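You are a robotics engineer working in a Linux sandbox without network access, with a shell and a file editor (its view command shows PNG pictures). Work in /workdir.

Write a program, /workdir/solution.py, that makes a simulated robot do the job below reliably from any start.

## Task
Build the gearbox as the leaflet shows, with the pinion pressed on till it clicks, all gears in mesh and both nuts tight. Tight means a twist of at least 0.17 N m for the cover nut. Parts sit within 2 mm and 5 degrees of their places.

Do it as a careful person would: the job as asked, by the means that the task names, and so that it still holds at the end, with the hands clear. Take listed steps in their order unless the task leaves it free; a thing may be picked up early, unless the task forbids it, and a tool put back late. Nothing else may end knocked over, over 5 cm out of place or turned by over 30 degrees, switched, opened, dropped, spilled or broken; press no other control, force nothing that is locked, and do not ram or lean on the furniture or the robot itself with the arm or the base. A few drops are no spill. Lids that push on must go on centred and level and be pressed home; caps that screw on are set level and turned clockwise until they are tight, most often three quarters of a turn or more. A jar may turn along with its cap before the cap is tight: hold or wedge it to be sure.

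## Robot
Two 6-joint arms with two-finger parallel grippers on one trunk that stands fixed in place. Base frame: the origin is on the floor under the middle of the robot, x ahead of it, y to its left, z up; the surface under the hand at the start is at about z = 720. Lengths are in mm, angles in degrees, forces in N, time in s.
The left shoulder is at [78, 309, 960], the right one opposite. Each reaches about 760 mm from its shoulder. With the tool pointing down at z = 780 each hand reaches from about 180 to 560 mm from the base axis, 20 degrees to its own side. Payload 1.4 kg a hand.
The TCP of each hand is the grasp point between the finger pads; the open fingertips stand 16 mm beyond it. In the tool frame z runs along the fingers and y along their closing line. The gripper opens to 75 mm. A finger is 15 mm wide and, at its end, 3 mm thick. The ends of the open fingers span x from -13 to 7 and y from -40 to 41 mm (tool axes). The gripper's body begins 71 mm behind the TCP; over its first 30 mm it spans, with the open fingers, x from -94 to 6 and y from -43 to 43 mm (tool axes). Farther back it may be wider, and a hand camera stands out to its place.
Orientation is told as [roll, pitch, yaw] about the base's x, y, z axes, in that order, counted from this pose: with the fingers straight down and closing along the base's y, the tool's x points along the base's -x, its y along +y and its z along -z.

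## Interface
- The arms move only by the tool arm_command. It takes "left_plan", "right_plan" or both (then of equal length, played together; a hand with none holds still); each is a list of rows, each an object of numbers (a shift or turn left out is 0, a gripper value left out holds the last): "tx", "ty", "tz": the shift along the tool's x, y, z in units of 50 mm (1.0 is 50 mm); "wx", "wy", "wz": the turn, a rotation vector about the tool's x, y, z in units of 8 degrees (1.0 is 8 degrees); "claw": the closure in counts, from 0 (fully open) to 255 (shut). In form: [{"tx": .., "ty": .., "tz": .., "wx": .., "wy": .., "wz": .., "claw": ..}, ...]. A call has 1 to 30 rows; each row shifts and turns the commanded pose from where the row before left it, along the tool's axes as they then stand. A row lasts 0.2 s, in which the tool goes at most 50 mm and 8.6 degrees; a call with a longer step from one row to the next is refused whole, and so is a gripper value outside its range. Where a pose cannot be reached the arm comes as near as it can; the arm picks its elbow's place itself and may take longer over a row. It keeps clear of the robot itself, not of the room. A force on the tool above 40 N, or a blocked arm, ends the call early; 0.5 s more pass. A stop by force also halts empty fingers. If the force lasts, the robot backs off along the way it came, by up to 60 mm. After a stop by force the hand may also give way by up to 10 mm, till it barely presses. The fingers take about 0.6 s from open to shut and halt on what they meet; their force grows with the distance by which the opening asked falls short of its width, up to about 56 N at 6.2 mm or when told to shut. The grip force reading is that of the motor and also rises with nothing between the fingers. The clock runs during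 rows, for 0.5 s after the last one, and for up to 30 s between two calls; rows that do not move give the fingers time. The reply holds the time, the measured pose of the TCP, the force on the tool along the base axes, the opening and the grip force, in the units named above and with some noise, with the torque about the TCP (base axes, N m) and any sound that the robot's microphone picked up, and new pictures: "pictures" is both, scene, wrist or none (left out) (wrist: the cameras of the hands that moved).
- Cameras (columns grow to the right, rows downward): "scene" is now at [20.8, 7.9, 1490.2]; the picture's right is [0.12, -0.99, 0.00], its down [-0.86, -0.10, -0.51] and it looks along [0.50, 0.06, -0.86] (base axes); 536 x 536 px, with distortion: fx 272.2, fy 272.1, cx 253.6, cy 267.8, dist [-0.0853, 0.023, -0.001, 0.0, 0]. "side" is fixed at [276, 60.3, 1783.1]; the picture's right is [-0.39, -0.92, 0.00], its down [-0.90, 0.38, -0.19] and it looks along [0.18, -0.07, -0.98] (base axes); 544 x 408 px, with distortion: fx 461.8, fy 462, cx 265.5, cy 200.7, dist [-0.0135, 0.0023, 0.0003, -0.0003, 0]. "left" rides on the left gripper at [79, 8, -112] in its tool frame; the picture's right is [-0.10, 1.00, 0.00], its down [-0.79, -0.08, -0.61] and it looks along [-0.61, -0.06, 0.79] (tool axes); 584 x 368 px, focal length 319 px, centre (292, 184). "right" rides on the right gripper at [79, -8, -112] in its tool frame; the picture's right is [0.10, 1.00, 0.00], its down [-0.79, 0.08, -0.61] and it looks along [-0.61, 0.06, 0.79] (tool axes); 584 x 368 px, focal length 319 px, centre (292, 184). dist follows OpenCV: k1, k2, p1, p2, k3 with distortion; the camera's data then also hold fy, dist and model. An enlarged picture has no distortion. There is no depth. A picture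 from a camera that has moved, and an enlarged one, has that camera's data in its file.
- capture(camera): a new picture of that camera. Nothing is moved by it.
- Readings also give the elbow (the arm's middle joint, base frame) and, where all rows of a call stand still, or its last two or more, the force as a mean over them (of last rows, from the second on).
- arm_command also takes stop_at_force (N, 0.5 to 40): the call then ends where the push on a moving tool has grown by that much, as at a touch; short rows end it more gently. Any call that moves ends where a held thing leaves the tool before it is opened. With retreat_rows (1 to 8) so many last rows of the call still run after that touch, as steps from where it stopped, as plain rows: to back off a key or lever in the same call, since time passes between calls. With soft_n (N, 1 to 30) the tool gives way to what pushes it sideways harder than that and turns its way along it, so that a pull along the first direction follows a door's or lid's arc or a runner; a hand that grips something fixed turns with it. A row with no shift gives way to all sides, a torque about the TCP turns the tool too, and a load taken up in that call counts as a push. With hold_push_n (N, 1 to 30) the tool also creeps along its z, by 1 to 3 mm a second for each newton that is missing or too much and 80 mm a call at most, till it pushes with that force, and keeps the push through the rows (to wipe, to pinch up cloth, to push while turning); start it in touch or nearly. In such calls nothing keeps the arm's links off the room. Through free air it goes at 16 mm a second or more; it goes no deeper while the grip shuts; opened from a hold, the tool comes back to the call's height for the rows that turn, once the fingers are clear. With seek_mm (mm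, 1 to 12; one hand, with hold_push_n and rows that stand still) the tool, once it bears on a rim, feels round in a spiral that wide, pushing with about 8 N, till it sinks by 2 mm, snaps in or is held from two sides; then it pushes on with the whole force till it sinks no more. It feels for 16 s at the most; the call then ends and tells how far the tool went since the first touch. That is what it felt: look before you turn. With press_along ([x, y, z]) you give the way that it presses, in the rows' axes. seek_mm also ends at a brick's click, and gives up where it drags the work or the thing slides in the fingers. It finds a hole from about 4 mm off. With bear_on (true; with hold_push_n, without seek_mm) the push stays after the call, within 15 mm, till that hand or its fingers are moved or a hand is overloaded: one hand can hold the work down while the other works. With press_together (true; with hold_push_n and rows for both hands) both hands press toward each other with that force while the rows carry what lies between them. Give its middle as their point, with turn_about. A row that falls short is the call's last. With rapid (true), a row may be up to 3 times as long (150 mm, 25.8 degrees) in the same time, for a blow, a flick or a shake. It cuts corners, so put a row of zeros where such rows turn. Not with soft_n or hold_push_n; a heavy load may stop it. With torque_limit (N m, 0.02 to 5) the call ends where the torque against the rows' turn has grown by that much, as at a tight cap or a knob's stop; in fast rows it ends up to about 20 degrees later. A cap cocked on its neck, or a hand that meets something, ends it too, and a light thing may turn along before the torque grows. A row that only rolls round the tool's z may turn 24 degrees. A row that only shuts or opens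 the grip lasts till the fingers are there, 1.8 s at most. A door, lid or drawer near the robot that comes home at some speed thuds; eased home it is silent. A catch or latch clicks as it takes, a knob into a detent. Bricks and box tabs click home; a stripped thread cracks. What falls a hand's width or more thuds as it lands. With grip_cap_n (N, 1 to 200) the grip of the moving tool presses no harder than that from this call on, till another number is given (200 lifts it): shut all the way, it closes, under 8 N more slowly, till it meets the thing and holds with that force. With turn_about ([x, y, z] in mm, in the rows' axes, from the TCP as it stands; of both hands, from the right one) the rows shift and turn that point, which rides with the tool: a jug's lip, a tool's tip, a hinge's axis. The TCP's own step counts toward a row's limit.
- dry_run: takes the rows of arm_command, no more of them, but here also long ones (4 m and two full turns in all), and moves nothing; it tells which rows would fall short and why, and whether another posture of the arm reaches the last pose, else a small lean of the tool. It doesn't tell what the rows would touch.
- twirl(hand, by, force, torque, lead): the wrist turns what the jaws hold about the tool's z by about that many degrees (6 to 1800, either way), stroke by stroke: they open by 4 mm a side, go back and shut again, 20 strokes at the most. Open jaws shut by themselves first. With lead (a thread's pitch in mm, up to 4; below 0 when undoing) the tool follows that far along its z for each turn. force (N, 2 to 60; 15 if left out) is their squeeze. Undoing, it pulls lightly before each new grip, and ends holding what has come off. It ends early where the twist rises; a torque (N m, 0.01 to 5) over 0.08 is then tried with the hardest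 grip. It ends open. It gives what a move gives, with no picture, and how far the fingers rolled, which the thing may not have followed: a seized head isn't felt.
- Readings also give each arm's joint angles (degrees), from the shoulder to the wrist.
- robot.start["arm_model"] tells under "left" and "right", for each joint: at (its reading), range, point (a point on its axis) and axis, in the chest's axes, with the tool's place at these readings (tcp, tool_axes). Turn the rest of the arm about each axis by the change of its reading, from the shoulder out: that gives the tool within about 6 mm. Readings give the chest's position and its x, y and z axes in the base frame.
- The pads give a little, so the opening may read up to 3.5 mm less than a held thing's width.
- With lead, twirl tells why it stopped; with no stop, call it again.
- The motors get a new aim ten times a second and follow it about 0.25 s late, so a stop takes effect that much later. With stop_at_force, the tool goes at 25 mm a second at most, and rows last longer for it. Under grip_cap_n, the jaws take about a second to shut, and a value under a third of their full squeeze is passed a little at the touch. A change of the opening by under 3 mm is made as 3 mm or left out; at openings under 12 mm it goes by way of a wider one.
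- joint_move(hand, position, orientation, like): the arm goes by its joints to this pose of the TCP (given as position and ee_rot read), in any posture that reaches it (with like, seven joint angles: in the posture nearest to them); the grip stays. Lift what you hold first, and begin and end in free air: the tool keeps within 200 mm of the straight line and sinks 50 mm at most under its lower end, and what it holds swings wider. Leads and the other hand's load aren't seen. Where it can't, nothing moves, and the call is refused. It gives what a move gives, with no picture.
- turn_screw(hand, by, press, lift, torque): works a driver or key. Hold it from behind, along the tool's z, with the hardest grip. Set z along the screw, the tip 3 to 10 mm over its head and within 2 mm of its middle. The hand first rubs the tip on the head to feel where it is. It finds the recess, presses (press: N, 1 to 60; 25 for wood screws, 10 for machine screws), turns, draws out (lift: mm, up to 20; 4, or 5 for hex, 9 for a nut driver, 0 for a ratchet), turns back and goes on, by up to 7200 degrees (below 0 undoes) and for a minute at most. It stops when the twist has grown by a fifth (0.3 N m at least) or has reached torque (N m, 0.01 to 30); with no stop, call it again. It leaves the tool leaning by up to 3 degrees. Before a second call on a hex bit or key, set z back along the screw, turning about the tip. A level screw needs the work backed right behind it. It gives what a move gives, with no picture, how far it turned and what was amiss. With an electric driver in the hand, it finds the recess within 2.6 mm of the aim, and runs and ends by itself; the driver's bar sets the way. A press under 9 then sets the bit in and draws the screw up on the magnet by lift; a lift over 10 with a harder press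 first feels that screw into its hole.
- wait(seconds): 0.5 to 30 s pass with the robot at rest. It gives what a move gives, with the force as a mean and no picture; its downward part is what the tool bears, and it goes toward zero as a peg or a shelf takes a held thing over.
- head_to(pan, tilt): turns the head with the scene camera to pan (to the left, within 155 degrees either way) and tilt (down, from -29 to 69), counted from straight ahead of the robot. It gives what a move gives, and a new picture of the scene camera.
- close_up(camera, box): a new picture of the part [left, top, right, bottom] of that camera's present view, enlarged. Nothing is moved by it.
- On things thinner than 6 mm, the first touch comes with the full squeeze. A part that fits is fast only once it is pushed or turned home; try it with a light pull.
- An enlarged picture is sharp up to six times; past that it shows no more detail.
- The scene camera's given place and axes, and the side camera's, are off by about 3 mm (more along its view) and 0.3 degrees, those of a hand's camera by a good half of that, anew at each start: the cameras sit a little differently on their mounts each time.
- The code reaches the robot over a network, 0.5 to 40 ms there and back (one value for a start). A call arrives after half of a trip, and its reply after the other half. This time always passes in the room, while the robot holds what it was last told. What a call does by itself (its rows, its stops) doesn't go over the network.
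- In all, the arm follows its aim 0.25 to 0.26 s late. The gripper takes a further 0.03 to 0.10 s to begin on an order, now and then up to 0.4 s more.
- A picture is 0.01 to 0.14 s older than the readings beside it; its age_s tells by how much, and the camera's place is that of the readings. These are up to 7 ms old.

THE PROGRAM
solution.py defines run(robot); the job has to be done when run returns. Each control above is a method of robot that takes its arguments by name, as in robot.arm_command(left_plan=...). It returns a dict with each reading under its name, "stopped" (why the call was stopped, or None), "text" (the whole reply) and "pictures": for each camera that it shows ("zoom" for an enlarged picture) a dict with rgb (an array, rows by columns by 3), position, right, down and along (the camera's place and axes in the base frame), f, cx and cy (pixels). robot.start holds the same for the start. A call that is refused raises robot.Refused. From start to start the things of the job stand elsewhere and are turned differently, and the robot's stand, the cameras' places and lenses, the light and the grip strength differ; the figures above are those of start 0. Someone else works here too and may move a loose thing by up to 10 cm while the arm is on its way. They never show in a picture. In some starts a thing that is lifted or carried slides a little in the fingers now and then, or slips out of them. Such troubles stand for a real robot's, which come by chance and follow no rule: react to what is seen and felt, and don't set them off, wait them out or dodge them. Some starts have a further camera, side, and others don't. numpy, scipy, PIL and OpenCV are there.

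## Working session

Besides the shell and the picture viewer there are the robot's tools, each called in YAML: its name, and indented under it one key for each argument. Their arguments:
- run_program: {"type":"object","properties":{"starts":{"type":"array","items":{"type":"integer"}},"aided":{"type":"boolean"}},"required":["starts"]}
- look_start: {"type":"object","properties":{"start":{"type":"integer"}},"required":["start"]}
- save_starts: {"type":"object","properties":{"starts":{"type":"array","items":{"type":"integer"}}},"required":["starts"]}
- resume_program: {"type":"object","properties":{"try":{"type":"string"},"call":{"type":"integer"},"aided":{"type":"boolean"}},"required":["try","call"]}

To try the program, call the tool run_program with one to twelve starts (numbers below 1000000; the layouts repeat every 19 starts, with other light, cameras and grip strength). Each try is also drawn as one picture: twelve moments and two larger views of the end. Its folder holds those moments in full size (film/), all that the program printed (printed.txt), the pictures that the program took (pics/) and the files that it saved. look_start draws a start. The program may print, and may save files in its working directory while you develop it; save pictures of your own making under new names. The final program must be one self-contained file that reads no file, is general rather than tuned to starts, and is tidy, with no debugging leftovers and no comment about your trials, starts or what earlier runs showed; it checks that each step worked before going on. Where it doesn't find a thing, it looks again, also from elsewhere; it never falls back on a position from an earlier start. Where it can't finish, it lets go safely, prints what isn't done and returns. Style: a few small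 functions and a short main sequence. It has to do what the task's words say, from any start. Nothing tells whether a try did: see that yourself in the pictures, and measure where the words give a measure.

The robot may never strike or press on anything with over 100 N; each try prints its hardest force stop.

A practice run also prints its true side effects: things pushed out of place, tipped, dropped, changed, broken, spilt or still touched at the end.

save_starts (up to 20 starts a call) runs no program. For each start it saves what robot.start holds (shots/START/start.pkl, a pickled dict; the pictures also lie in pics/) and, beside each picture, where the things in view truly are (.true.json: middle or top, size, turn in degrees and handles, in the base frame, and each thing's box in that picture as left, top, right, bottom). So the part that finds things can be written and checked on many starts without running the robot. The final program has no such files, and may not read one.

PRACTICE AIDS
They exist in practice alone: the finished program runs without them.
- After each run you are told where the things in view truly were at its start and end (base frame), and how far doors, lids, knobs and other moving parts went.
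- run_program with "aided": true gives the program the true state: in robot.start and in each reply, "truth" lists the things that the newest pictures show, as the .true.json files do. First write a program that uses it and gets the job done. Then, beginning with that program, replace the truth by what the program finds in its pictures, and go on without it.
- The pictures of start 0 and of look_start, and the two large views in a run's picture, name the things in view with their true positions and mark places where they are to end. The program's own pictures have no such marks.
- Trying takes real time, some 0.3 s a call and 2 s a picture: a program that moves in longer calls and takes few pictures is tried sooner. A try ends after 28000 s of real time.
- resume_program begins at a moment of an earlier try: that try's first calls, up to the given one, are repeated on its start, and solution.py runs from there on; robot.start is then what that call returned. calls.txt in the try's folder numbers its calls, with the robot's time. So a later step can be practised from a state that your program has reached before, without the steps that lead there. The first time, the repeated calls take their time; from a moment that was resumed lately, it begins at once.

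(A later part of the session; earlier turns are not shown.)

```bash
cd /workdir/dev; cat mk.sh ed.py devtail.py drops.py x10.py x7.py x0.py tab.py
```

```text
#!/bin/bash
# mk.sh [tail]: builds dev/sol.py (clean) and solution.py (clean + dev tail)
cd /workdir/dev
cat src/[a-z]_*.py > sol.py
if [ -n "$1" ]; then cat sol.py devtail.py "$1" > ../solution.py; else cp sol.py ../solution.py; fi
python3 -m py_compile ../solution.py
def sub(f, old, new):
    s=open(f).read(); assert s.count(old)==1,(f,old,s.count(old)); open(f,'w').write(s.replace(old,new))
def between(f, a, b, new):
    s=open(f).read(); i=s.index(a); j=s.index(b,i) if b else len(s); open(f,'w').write(s[:i]+new+s[j:])
A,B,C,D,E,F=['/workdir/dev/src/'+n+'.py' for n in ('a_geometry','b_vision','c_arm','d_bench','e_steps','f_main')]


# ================================================================ development hooks
import pickle, time, os
np.set_printoptions(precision=2, suppress=True, linewidth=200)
LOGF = None
def log(*a):
    global LOGF
    LOGF = LOGF or open('dev.log', 'w')
    print(*a, file=LOGF, flush=True)
class Proxy:
    def __init__(s, robot, n=0):
        s._r = robot; s.start = robot.start; s.Refused = robot.Refused; s.n = n; s.calls = []; s.time = 0; s.truth = {}
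    def __getattr__(s, name):
        f = getattr(s._r, name)
        def call(**k):
            r = f(**k); s.n += 1; s.time = r.get('time', s.time)
            s.calls.append((s.n, name, k, {a: b for a, b in r.items() if a != 'pictures'}))
            if r.get('truth'): s.truth = r['truth']
            return r
        return call
def overlay(sight, markss, k=1.5, cols=((0,255,0),(255,0,255),(0,255,255),(255,255,0))):
    im = cv2.resize(np.uint8(sight.image), None, fx=k, fy=k, interpolation=cv2.INTER_CUBIC)
    for i, m in enumerate(markss):
        for u in sight.pixels(m[:, :3]):
            cv2.circle(im, tuple(np.int32(((u+.5)*k-.5)*8)), 4, cols[min(i, 3)], -1, cv2.LINE_AA, 3)
    return im
def hook(cls, name):
    f = getattr(cls, name)
    def deco(g):
        setattr(cls, name, lambda self, *a, **k: g(f, self, *a, **k))
    return deco
def stamp(r): return '[%d %.0f]' % (r.n, r.time)
def state(b):
    return dict(work=b.work, housing=b.housing.pose, parts=[{k: v for k, v in p.__dict__.items() if k in ('pose', 'placed', 'stand', 'fast', 'failed', 'waited_at')} for p in b.parts],
                arms=[dict({k: v for k, v in a.__dict__.items() if k not in ('robot', 'load', 'reply')}, load=b.parts.index(a.load) if a.load else None) for a in b.arms])
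def pack(x): return (np.uint8(x.image), x.camera, x.focal, x.centre, x.free)
def unpack(x):
    s = Sight(dict(rgb=x[0], f=x[2], cx=x[3][0] + .5, cy=x[3][1] + .5), x[1]); s.free = x[4]; return s
def save(b, tag):
    os.makedirs('st', exist_ok=True); pickle.dump(dict(state(b), before=[pack(x) for x in b.undone[0].before] if tag != 'build_in' else []), open('st/%s_%d.pkl' % (tag, b.robot.n), 'wb')); log(stamp(b.robot), 'STATE', tag)
def restore(robot, f):
    s = pickle.load(open(f, 'rb')); b = Bench.__new__(Bench); r = Proxy(robot, int(f[:-4].split('_')[-1]))
    r.start = pickle.load(open(os.path.dirname(f) + '/start.pkl', 'rb')); Bench.__init__(b, r)
    os.makedirs('st', exist_ok=True); pickle.dump(r.start, open('st/start.pkl', 'wb'))
    b.work = s['work']; b.housing.pose = s['housing']
    for p, d in zip(b.parts, s['parts']): p.__dict__.update(d, before=[unpack(x) for x in s.get('before', [])])
    for a, d in zip(b.arms, s['arms']): a.__dict__.update({k: v for k, v in d.items() if k != 'friction'}); a.load = None if d['load'] is None else b.parts[d['load']]
    for a in b.arms: a.taken_at = np.eye(4) if a.taken_at is None else a.taken_at
    return b
def begin(robot):
    os.makedirs('st', exist_ok=True); pickle.dump(dict(robot.start), open('st/start.pkl', 'wb'))
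    return Bench(Proxy(robot))
def finish(b):
    pickle.dump(b.robot.calls, open('calls.pkl', 'wb')); pickle.dump(MOVES, open('moves.pkl', 'wb'))
def snap(b, sight, part=None, tag=''):
    os.makedirs('ov', exist_ok=True)
    ms = [np.vstack([sight.marks(x, b.bodies) for x in (b.board, b.housing)])] + ([sight.marks(part, b.bodies)] if part else [])
    cv2.imwrite('ov/%03d%s.jpg' % (b.robot.n, tag), overlay(sight, ms)[..., ::-1])
MOVES = []
@hook(Bench, 'align')
def _(f, b, sight, pivot, doubt):
    r = f(b, sight, pivot, doubt); b.lastfit = r; b.fits = getattr(b, 'fits', []) + [r]; return r
@hook(Bench, 'look')
def _(f, b, arm):
    before = arm.pose; st = state(b); b.fits = []; s = f(b, arm); d = untwist(arm.pose @ inv(before)); d[:3] = apply(arm.pose, TIP) - apply(before, TIP)
    log(stamp(b.robot), 'look', arm.side[0], 'q' + '/'.join('%.2f' % x.quality for x in b.fits), 'sd%.2f' % norm(b.lastfit.spread[:3]), 'corr', d, 'tip', apply(arm.pose, TIP), *(['load', untwist(arm.pose @ arm.hold)] if arm.load else []))
    os.makedirs('lk', exist_ok=True); pickle.dump((st, arm.side, np.uint8(s.image), s.focal, s.centre, state(b)), open('lk/%03d.pkl' % b.robot.n, 'wb'))
    snap(b, s, arm.load); return s
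@hook(Sight, 'find')
def _(f, s, *a):
    r = f(s, *a); Sight.last = r; return r
@hook(Sight, 'fit')
def _(f, s, *a):
    r = f(s, *a); Sight.lastfit = r; return r
@hook(Bench, 'refind')
def _(f, b, sight, part, *a):
    askew = part.askew; r = f(b, sight, part, *a); q = Sight.lastfit._replace(pose=part.pose) if askew else Sight.last
    if sight.image.shape[1] == 584 or not r and sight.sample(sight.free, part.pose[:3, 3]): log('    refind', part.name, 'q%.2f' % q.quality, q.pose is not None and untwist(q.pose), *(['mid', part.middle, near(b, part)] if askew else []), '' if r else 'NOT THERE')
    if sight.image.shape[1] == 584: snap(b, sight, part)
    return r
@hook(Bench, 'height_of')
def _(f, b, sight, part, g):
    r = f(b, sight, part, g); log('    height', part.name, round(r, 2), near(b, part)); return r
@hook(Bench, 'seek')
def _(f, b, part, *a):
    r = f(b, part, *a); log('    seek', part.name, part.pose is not None and untwist(part.pose)); return r
@hook(Bench, 'head_sights')
def _(f, b):
    r = f(b); os.makedirs('lk', exist_ok=True); pickle.dump((state(b), [(np.uint8(x.image), x.camera, x.focal, x.centre) for x in r]), open('lk/head_%03d.pkl' % b.robot.n, 'wb')); return r
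@hook(Bench, 'plan')
def _(f, b, part):
    r = f(b, part); log('=====', part.name, r[0].side, 'tilt %.0f' % (180 - lean_of(r[1])), 'heading %.0f' % yaw_of(part.stance @ r[1] @ FINGERS_DOWN)); return r
@hook(Bench, 'plan_lying')
def _(f, b, part, for_seat):
    r = f(b, part, for_seat); t = part.stance @ r[2]; log('===== lying', for_seat, part.name, 'cost %.1f' % r[0], r[1].side, 'tilt %.0f' % (180 - lean_of(t)), 'heading %.0f' % yaw_of(t @ FINGERS_DOWN), 'at', apply(r[2], TIP)); return r
@hook(Bench, 'free_spot')
def _(f, b, arm):
    r = f(b, arm); log('===== spot', apply(r, [0, 0, arm.load.height / 2]), 'axis', r[:3, 2]); return r
@hook(Bench, 'landings')
def _(f, b, part):
    r = f(b, part); log('    landings', [p for s, p in r]); return r
@hook(Bench, 'seek_fallen')
def _(f, b, part, point, sights):
    os.makedirs('fa', exist_ok=True); pickle.dump((b.parts.index(part), state(b), point, [pack(x) for x in sights], truth(b, part.name.split()[-1]), [pack(x) for x in part.before]), open('fa/%03d.pkl' % b.robot.n, 'wb'))
    r = f(b, part, point, sights); part.pose = r.pose; log('    fallen', part.name, 'q%.2f' % r.quality, apply(r.pose, [0, 0, part.height / 2]), 'axis', r.pose[:3, 2], 'lean %.0f' % lean_of(r.pose), 'true', near(b, part)); part.pose = None; return r
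@hook(Bench, 'plan_strokes')
def _(f, b, part):
    r = f(b, part); log('===== strokes', r[0].side, 'tilt %.0f' % (180 - lean_of(r[1])), 'heading %.0f' % yaw_of(r[1] @ FINGERS_DOWN), r[2]); return r
def near(b, part):
    t = [x for x in truth(b, part.name.split()[-1]) if part.pose is not None]
    return min(t, key=lambda x: norm(np.array(x[1:4]) - part.pose[:3, 3]))[1:] if t else ''
@hook(Bench, 'check_hold')
def _(f, b, sight, arm, **k):
    before, g = arm.pose @ arm.hold, arm.grasp; r = f(b, sight, arm, **k); now = arm.pose @ arm.hold; d = untwist(now @ inv(before)); d[:3] = (now - before)[:3, 3]
    b.bodies; log('    hold q%.2f/%.2f' % (r[0].quality, r[1].quality), 'SLID' if g is not arm.grasp else '', 'change', d, 'mid', apply(now, [0, 0, arm.load.height / 2])[:2], 'foot %.1f lean %.1f' % (now[2, 3], lean_of(now)), 'true', near(b, arm.load)); snap(b, sight, arm.load); return r
@hook(Bench, 'calibrate')
def _(f, b, arm):
    r = f(b, arm); log('mount', arm.side, r.quality, untwist(r.pose)); return r
@hook(Arm, 'follow')
def _(f, a, path, free=True, **k):
    m0, l0, j0, p0 = a.motors, a.lag, a.joints, a.play; r = f(a, path, free, **k)
    MOVES.append((a.robot.n, a.side, free, m0, l0, p0, np.array(path) - j0, a.motors, a.lag, a.joints - j0))
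    log(stamp(a.robot), 'move n%d' % len(path), 'want', path[-1] - j0, 'err', a.joints - path[-1], 'mm', a.forward(a.joints)[0][:3, 3] - a.forward(path[-1])[0][:3, 3], *([] if free else ['lag', a.lag]), said(r))
    return r
@hook(Arm, 'set_opening')
def _(f, a, w):
    f(a, w); r = a.reply; log(stamp(a.robot), 'open', w, '->', a.opening, r[a.side + '_grip_force'], said(r)); return r
def said(r):
    keys = ('time:', 'left_', 'right_', 'chest', 'head pan', 'left joints', 'right joints', 'stops so far')
    return ' '.join(l for l in r['text'].split('\n') if not l.startswith(keys))[:300]
def force(a):
    r = a.reply; return 'F%s T%s' % (r.get(a.side + '_mean force', r[a.side + '_force']), r[a.side + '_torque'])
@hook(Arm, 'press')
def _(f, a, push, *k, **kk):
    r = f(a, push, *k, **kk); log(stamp(a.robot), 'press', push, *k, *kk.values(), 'at', untwist(a.pose @ a.hold if a.load else a.pose @ frame(TIP) @ FINGERS_DOWN), force(a), said(r)); return r
@hook(Arm, 'lean')
def _(f, a, ch):
    r = f(a, ch)
    if np.abs(ch[1:3]).max() < .3: log(stamp(a.robot), '  lean', 'at', untwist(a.pose @ a.hold if a.load else a.pose @ frame(TIP) @ FINGERS_DOWN), force(a), said(r))
    return r
def truth(b, name=''):
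    W = inv(b.work); h = [t for t in b.robot.truth if 'housing' in t['name']]
    o = np.array(h[0]['centre'][:2] + [740]) if h else b.work[:3, 3]
    return [(t['name'], *(np.array(t['centre']) - o)[:2].tolist(), t['foot_top_z'][0] - 740, t['yaw'], t['tilt']) for t in b.robot.truth if name.split()[0] in t['name'] and 'housing' not in t['name'] and 'foot_top_z' in t]
def wrapf(name):
    f = globals()[name]
    def g(*a, **k):
        b = a[0] if isinstance(a[0], Bench) else None
        log('--', name)
        if name in ('fetch', 'put_on', 'tighten', 'recover', 'build_in'): save(b, name)
        try: r = f(*a, **k)
        except Setback as e:
            if not hasattr(e, 'told'): e.told = 1; log('SETBACK in', name, e)
            raise
        if name in ('offer', 'feel', 'meets_twist'): log('--', name, '->', r, *([force(a[0]), a[0].reply['stopped']] if name == 'meets_twist' else []))
        return r
    globals()[name] = g
for n_ in ('pick', 'offer', 'enter', 'feel', 'lower', 'release', 'put_on', 'tighten', 'recover', 'meets_twist', 'set_down', 'search', 'fetch', 'lay_out', 'peer', 'build_in'): wrapf(n_)
clean_run = run
def run(robot):
    os.makedirs('st', exist_ok=True); pickle.dump(dict(robot.start), open('st/start.pkl', 'wb')); r = Proxy(robot)
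    try: clean_run(r)
    finally: pickle.dump(r.calls, open('calls.pkl', 'wb'))
def go_on(robot, f):
    b = restore(robot, f)
    if 'build_in' not in f:
        def once():
            del b.take_stock
            if 'recover' in f: raise Setback('resumed')
        b.take_stock = once
    try:
        for p in b.parts:
            if not (p.placed and p.fast): build_in(b, p)
        for a in b.arms: b.park(a)
        print('done')
    except Setback as e: print(e)
    finally: finish(b)
DROPS = set()
plain_offer = offer
def offer(bench, arm):
    part = arm.load; i = bench.parts.index(part)
    if i in DROPS:
        DROPS.discard(i); rng = np.random.default_rng(int(abs(bench.work[0, 3] * 7 + bench.work[1, 3] * 3)) + i + SEED)
        yaws, cost = bench.setting_effort(arm, part, arm.hold); arm.rise()
        goal = seat_goal(arm, yaws[np.argmin(cost)], part.entry); goal = raised(goal, max(arm.headroom(goal), 25))
        path = arm.line(goal, 35); cut = int(np.ceil(len(path) * rng.uniform(.35, 1.0))); send = arm.send
        def opened(rows, **o):
            rows[min(cut, len(rows) - 1)]['claw'] = claw_for(part.width + 10); return send(rows, **o)
        arm.send = opened; log('DROPPING', part.name, cut, len(path))
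        try: arm.follow(path)
        finally: del arm.send
    return plain_offer(bench, arm)
def drill(robot, drops, order, seed=0):
    global SEED; SEED = seed
    b = begin(robot); b.set_up(); DROPS.update(drops)
    try:
        for i in order:
            try: build_in(b, b.parts[i])
            except Setback as e:
                log('GAVE UP', e); print('GAVE UP', e); withdraw(b); p = b.parts[i]; p.pose = p.seat.copy(); p.placed = p.fast = True
        withdraw(b)
    finally: finish(b)
DROPS = set()
plain_offer = offer
def offer(bench, arm):
    part = arm.load; i = bench.parts.index(part)
    if i in DROPS:
        DROPS.discard(i); rng = np.random.default_rng(int(abs(bench.work[0, 3] * 7 + bench.work[1, 3] * 3)) + i + SEED)
        yaws, cost = bench.setting_effort(arm, part, arm.hold); arm.rise()
        goal = seat_goal(arm, yaws[np.argmin(cost)], part.entry); goal = raised(goal, max(arm.headroom(goal), 25))
        path = arm.line(goal, 35); cut = int(np.ceil(len(path) * rng.uniform(.35, 1.0))); send = arm.send
        def opened(rows, **o):
            rows[min(cut, len(rows) - 1)]['claw'] = claw_for(part.width + 10); return send(rows, **o)
        arm.send = opened; log('DROPPING', part.name, cut, len(path))
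        try: arm.follow(path)
        finally: del arm.send
    return plain_offer(bench, arm)
def drill(robot, drops, order, seed=0):
    global SEED; SEED = seed
    b = begin(robot); b.set_up(); DROPS.update(drops)
    try:
        for i in order:
            try: build_in(b, b.parts[i])
            except Setback as e:
                log('GAVE UP', e); print('GAVE UP', e); withdraw(b); p = b.parts[i]; p.pose = p.seat.copy(); p.placed = p.fast = True
        withdraw(b)
    finally: finish(b)
def run(robot): drill(robot, [0,2,4,5,6,7,9,10,11,12], range(13), 1)
def run(robot): go_on(robot, '/workdir/runs/032_start204/st/recover_459.pkl')

import re,glob,sys,pickle,numpy as np
for d in sorted(glob.glob('/workdir/runs/%s*'%sys.argv[1])):
    print(d[14:]); cur=None; out=[]
    for l in open(d+'/dev.log'):
        if l.startswith('DROPPING'): cur=[l[9:].rsplit(' ',2)[0]]; out.append(cur); seen=set(); cnt={}
        elif l.startswith('-- build_in'): cur=None
        elif cur is not None:
            t=None
            m=re.search(r'fallen .* q([\d.]+) \[(.*?)\] axis .* lean (\d+) true (.*)',l)
            if m and sum(x.startswith('F') for x in cur)<1: t='F q%s %s lean %s true %s'%(m[1],np.array(m[2].split(),float).round().astype(int).tolist(),m[3],[round(float(v)) for v in m[4].strip('() \n').split(',')] if m[4].strip() else '')
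            if l.startswith('    landings') and 'L' not in seen: seen.add('L'); t='L'+str([np.array(x.split(),float).round().astype(int).tolist() for x in re.findall(r'array\(\[(.*?)\]\)',l.replace(',',' '))][:3])
            m=re.match(r'    seek .* \[(.*)\]',l)
            if m and 'S' not in seen and cur[0] in l: seen.add('S'); t='S'+str(np.array(m[1].split(),float).round().astype(int).tolist()[:3])
            if l.startswith('SETBACK') and 'no longer' not in l:
                k=l.split(None,3)[3].strip()[:34].replace(cur[0],'~').replace('the ','')
                if k not in seen: seen.add(k); t='!'+k
            if l.startswith('GAVE'): t='GAVE UP'
            if t and 'could not' not in t: cur.append(t)
    for c in out: print('  ',' | '.join(c)[:330])
```

```bash
cd /workdir/dev; python3 tab.py 035; grep -h "=====" /workdir/runs/032_*/dev.log | grep -v lying | awk '{$1=""; print}' | cut -c1-60 | sort | uniq -c | sort -k2 | awk '{printf "%s; ", $0}' | sed 's/  */ /g' | cut -c1-3500
```

```text
035_start1
   pinion | L[[14, 95, 40], [63, 168, 6]] | F q0.62 [16, 98, 40] lean 0 true [16, 98, 34, -141, 0]
   axle | L[[4, -8, 40], [-114, 59, 6]] | F q0.62 [9, -7, 37] lean 90 true [9, -7, 33, -121, 90] | !no hand gets at ~ | GAVE UP
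   white gear | L[[-37, 4, 8], [-30, -175, 6]] | F q0.65 [-47, 6, 23] lean 60 true [-47, 6, -2, -87, 61] | !~ does not go down | GAVE UP
   yellow gear | L[[215, 194, -17], [51, 252, 6]] | F q0.25 [224, 201, -13] lean 4 true [212, 195, -20, -42, 180] | !~ is nowhere to be s | GAVE UP
   red gear | S[82, 19, 0]
   blue gear | L[[27, -146, 6], [63, -259, 6]] | F q0.62 [26, -139, 27] lean 13 true [26, -140, -6, -78, 13]
   pillar | L[[12, -146, 6], [-43, -267, 6]] | F q0.46 [14, -144, 7] lean 90 true [17, -144, -1, -167, 90]
   cover | L[[-115, -116, 6], [-73, 17, 6], [-87, -108, 6]] | F q0.28 [-107, -73, 25] lean 63 true [-75, -10, 0, -98, 25] | !no hand can bring ~ to its | GAVE UP
   nut | S[-28, 185, 0] | !~ is not at its place | L[[-6, 95, 87], [-137, 252, 6]] | F q0.42 [0, 97, 79] lean 42 true [0, 97, 75, 132, 180] | !no hand can bring ~ to its p | !~ is not where it was | GAVE UP
   nut | L[[-53, -41, 6], [-137, 193, 6]] | F q0.56 [-56, -38, 10] lean 38 true [-55, -39, -3, -124, 143] | !no hand can bring ~ to its p | GAVE UP
035_start12
   pinion | S[35, 126, 0]
   axle | L[[9, 30, 40], [-116, 56, 6]] | F q0.66 [18, 31, 38] lean 89 true [18, 31, 34, 0, 90]
   white gear | L[[-51, 16, 6], [-29, -174, 6]] | F q0.00 [-44, 16, 22] lean 54 true [-51, 17, -15, -133, 137] | !~ is nowhere to be se | GAVE UP
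   yellow gear | L[[24, 137, 6], [51, 253, 6]] | F q0.71 [27, 137, 15] lean 15 true [27, 137, -1, -122, 16]
   red gear | S[-86, 95, 0]
   blue gear | L[[228, -106, -17], [62, -258, 6]] | F q0.12 [228, -95, 6] lean 5 true [253, -102, -42, 171, 127] | !~ is nowhere to be see | GAVE UP
   pillar | L[[-11, -146, 6], [-42, -267, 6]] | F q0.66 [-6, -146, 7] lean 90 true [-6, -146, -3, 0, 90]
   cover | S[-56, -67, 0] | !no hand can bring ~ to its | L[[-61, -70, 6], [-69, 4, 6], [-37, -42, 33]] | F q0.83 [-60, -66, 15] lean 5 true [-60, -66, 0, -84, 6]
   nut | L[[-9, 105, 86], [-24, 101, 47], [-137, 253, 6]] | F q0.83 [-11, 105, 88] lean 18 true [-11, 105, 78, -45, 18]
   nut | L[[-2, -65, 86], [-137, 193, 6]] | F q0.84 [-3, -65, 87] lean 9 true [-4, -65, 79, -103, 9]
035_start3
   pinion | S[34, 124, 0] | !~ is not where it was | L[[34, 127, 6], [62, 168, 6]] | F q0.62 [34, 123, 6] lean 0 true [34, 124, 0, -125, 0]
   axle | L[[-105, -10, 6], [-99, 24, 6], [-114, 58, 6]] | F q0.48 [-100, 1, 3] lean 90 true [-99, 1, -1, -11, 90] | !no hand gets at ~ | GAVE UP
   white gear | L[[1, 11, 40], [14, 43, 40], [-30, -176, 6]] | F q0.26 [-6, 12, 63] lean 71 true [-1, 12, 28, 99, 111] | !~ is nowhere to be se | !no hand gets at ~ | GAVE UP
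   yellow gear | L[[36, 131, 6], [51, 252, 6]] | F q0.53 [30, 130, 25] lean 57 true [30, 130, -7, -135, 55] | !~ is not where it wa | !~ does not go down | !fingers missed ~ | !~ does not find its  | !stopped in row 7 (left hand):  | GAVE UP
   pillar | S[0, -99, 34]
   cover | S[-91, -8, 7] | !~ is not where it was | L[[-130, -145, 6], [-103, 11, 6], [-70, -1, 6]] | F q0.13 [-102, -89, 17] lean 18 true [-89, -9, 0, -96, 14] | !no hand can bring ~ to its | GAVE UP
   nut | S[-32, 138, 0]
   nut | L[[-56, -17, 6], [-137, 193, 6]] | F q0.83 [-60, -15, 9] lean 24 true [-60, -15, -2, -98, 24] | !no hand can bring ~ to its p | GAVE UP
035_start9
   pinion | S[-118, 0, 0] | !no hand can bring ~ to it | L[[59, 43, 6], [32, 30, 40], [63, 168, 6]] | F q0.75 [56, 43, 6] lean 0 true [56, 43, 0, -82, 180] | !~ does not click | !~ is not where it was | GAVE UP
   axle | L[[5, 27, 40], [10, 56, 40], [-114, 58, 6]] | F q0.70 [10, 40, 41] lean 85 true [9, 41, 33, -5, 100]
   white gear | L[[12, 10, 40], [-30, -175, 6]] | F q0.73 [-3, 13, 86] lean 29 true [-3, 13, 63, -102, 29] | !~ does not go down
   yellow gear | L[[62, 41, 6], [61, 26, 6], [51, 253, 6]] | F q0.31 [52, 38, 22] lean 52 true [52, 41, -15, -46, 141] | !~ is nowhere to be s | GAVE UP
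   red gear | L[[-65, -8, 6], [-34, 188, 6]] | F q0.76 [-65, -7, 14] lean 13 true [-65, -7, -2, 113, 12]
   blue gear | L[[19, -158, 6], [63, -258, 6]] | F q0.67 [13, -160, 24] lean 33 true [13, -160, -19, -87, 33]
   pillar | L[[-10, -159, 6], [-42, -267, 6]] | F q0.70 [-5, -159, 6] lean 89 true [-5, -159, -3, -3, 90]
   cover | S[-90, -1, 7] | !~ is not where it was | L[[-122, -126, 6], [-86, 37, 6], [-29, -28, 62]] | F q0.36 [-91, -50, 6] lean 1 true [-86, -1, 0, -94, 0]
   nut | L[[-5, 141, 6], [-137, 253, 6]] | F q0.78 [-5, 142, 12] lean 88 true [-4, 144, -4, -14, 90] | !no hand can stand ~ up | GAVE UP
   nut | L[[-4, -83, 87], [-137, 194, 6]] | F q0.83 [-3, -83, 86] lean 0 true [-3, -83, 80, -94, 0]
 3 axle left tilt 10 heading -30; 1 axle left tilt 10 heading -35; 2 axle left tilt 10 heading -40; 2 axle left tilt 10 heading -45; 1 axle left tilt 18 heading -30; 1 axle left tilt 18 heading -35; 2 axle left tilt 18 heading -40; 1 axle left tilt 18 heading -45; 1 axle left tilt 25 heading -25; 1 axle left tilt 30 heading -30; 1 axle left tilt 30 heading -35; 2 axle right tilt 10 heading 55; 1 axle right tilt 10 heading 60; 1 blue gear right tilt 10 heading 20; 1 blue gear right tilt 10 heading 5; 2 blue gear right tilt 18 heading 10; 1 blue gear right tilt 25 heading 10; 1 blue gear right tilt 30 heading 10; 1 cover left tilt 10 heading -90; 4 cover left tilt 18 heading -90; 1 cover left tilt 40 heading -90; 1 nut left tilt 10 heading -0; 2 nut left tilt 10 heading -60; 2 nut left tilt 10 heading 0; 7 nut left tilt 10 heading 10; 1 nut left tilt 10 heading 70; 1 nut left tilt 18 heading -25; 1 nut left tilt 25 heading -30; 1 nut left tilt 25 heading 0; 1 nut left tilt 30 heading -10; 1 nut left tilt 40 heading -10; 1 nut right tilt 18 heading 101; 3 pillar left tilt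 10 heading -0; 1 pillar left tilt 10 heading -10; 1 pillar left tilt 10 heading 10; 1 pillar left tilt 25 heading -0; 2 pillar right tilt 10 heading 10; 1 pillar right tilt 10 heading 25; 1 pillar right tilt 10 heading 5; 1 pillar right tilt 18 heading 10; 1 pillar right tilt 30 heading 10; 2 pinion left tilt 10 heading -10; 1 pinion left tilt 10 heading -20; 1 pinion left tilt 10 heading -5; 1 pinion left tilt 18 heading -10; 1 pinion left tilt 25 heading -10; 1 red gear left tilt 10 heading -10; 1 red gear left tilt 10 heading -20; 1 red gear left tilt 10 heading -5; 2 red gear left tilt 18 heading -10; 1 red gear left tilt 30 heading -10; 1 strokes left tilt 10 heading 35 155; 1 strokes left tilt 10 heading 60 160; 2 strokes left tilt 10 heading 65 175; 2 strokes left tilt 10 heading 80 200; 1 strokes left tilt 25 heading 45 125; 1 strokes right tilt 10 heading 110 160; 1 strokes right tilt 10 heading 115 170; 1 strokes right tilt 10 heading 135 200; 1 strokes right tilt 35 heading 90 125; 1 white gear left tilt 18 heading -50; 1 white gear left tilt 35 heading -45; 1 white gear left tilt 40 heading -45; 1 white gear right tilt 10 heading 20; 2 white gear right tilt 25 heading 25; 1 yellow gear left tilt 10 heading -10; 3 yellow gear left tilt 18 heading -0; 1 yellow gear left tilt 18 heading 5; 1 yellow gear left tilt 25 heading -0; 
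```

```bash
cd /workdir/dev; cat u19.py v8.py; cp -r src src_v5; ls /workdir/runs | tail -50 | tr '\n' ' '; df -h /workdir | tail -1
```

```text
from u3 import *
def unpack(x):
    s=Sight(dict(rgb=x[0],f=x[2],cx=x[3][0]+.5,cy=x[3][1]+.5),x[1]); s.free=x[4]; return s
def fallen(f):
    d=f.split('/fa/')[0]; b=Bench(types.SimpleNamespace(start=load(d+'/st/start.pkl'))); i,st,p,S,T,B=load(f); b.work=st['work']
    for q,x in zip(b.parts,st['parts']): q.__dict__.update(x)
    for a,x in zip(b.arms,st['arms']): a.__dict__.update(x)
    S=[unpack(x) for x in S]; B=[unpack(x) for x in B]; k=int(np.argmin([norm(x.centre-S[0].centre) for x in B])); b.before=b.parts[i].before=[B[k]]; b.sights=[S[0]]
    return b,b.parts[i],p,S,T
if __name__=='__main__':
  ims=[]
  for f in sorted(sum([glob.glob('/workdir/runs/%s*/fa/*.pkl'%r) for r in sys.argv[1:]],[])):
    b,part,p,S,T=fallen(f); fit=b.seek_fallen(part,p,S); c=apply(fit.pose,[0,0,part.height/2])
    q=[b.match(part.solids,fit.pose,[s],np.zeros(6),False).quality for s in b.before+S]
    print(f[14:],part.name,'q%.2f'%fit.quality,c,'lean %.0f'%lean_of(fit.pose),'per view',np.round(q,2).tolist(),min(T,key=lambda t:norm(np.array(t[1:3])-c[:2]))[1:] if T else '',flush=True)
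    part.pose=fit.pose; ims+=[crop(s,[s.marks(part,b.bodies)],c,50,1.6) for s in (S*3)[:3]]
  sheet(ims,9)
from u19 import *
# first search of each drop in 035, with truth
def firsts(runs='035'):
    out=[]
    for d in sorted(glob.glob('/workdir/runs/%s*'%runs)):
        last=None
        for f in sorted(glob.glob(d+'/fa/*.pkl'),key=lambda f:int(f.split('/')[-1][:-4])):
            i,st,p,S,T,B=load(f)
            if not T: continue
            t=min(T,key=lambda t:norm(np.array(t[1:3])-p[:2])); key=(i,round(t[1]/4),round(t[2]/4),round(t[5]/10))
            if norm(np.array(t[1:3])-p[:2])<(45 if i!=10 else 120) and key!=last and t[5]+abs(t[3])>-1 and key not in [o[2] for o in out if o[0].startswith(d)]: out.append((f,t,key)); last=key
    return out
if __name__=='__main__':
    C=firsts(); pickle.dump(C,open('/tmp/cases.pkl','wb')); print(len(C)); ims=[]
    for k,(f,t,key) in enumerate(C):
        print(k,f[18:],key[0],np.round(t[1:]).astype(int).tolist(),end='; ')
        if key[0] in (0,11,12) and t[5]>100 or key[0]==0 and len(ims)<3 or key[0]==5 and t[5]>130:
            b,part,p,S,T=fallen(f); ims+=[crop(s,[],[t[1],t[2],max(t[3],0)+8],32,3.3) for s in (S*3)[:3]]
    sheet(ims,9)
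007_start15 007_start3 007_start4 007_start7 008_start12 008_start3 009_start12 010_start12 010_start3 011_start3 012_start3 013_start12 013_start3 014_start3 015_start3 016_start12 016_start3 017_start12 018_start12 019_start12 020_start12 021_start12 022_start12 023_start12 024_start12 025_start12 026_start19 026_start21 026_start22 026_start26 027_start100 027_start103 028_start101 028_start107 029_start103 030_start103 031_start12 031_start3 032_start200 032_start203 032_start204 032_start206 032_start207 032_start208 033_start204 034_start204 035_start1 035_start12 035_start3 035_start9 /dev/vda        252G   11G   71G  14% /
```

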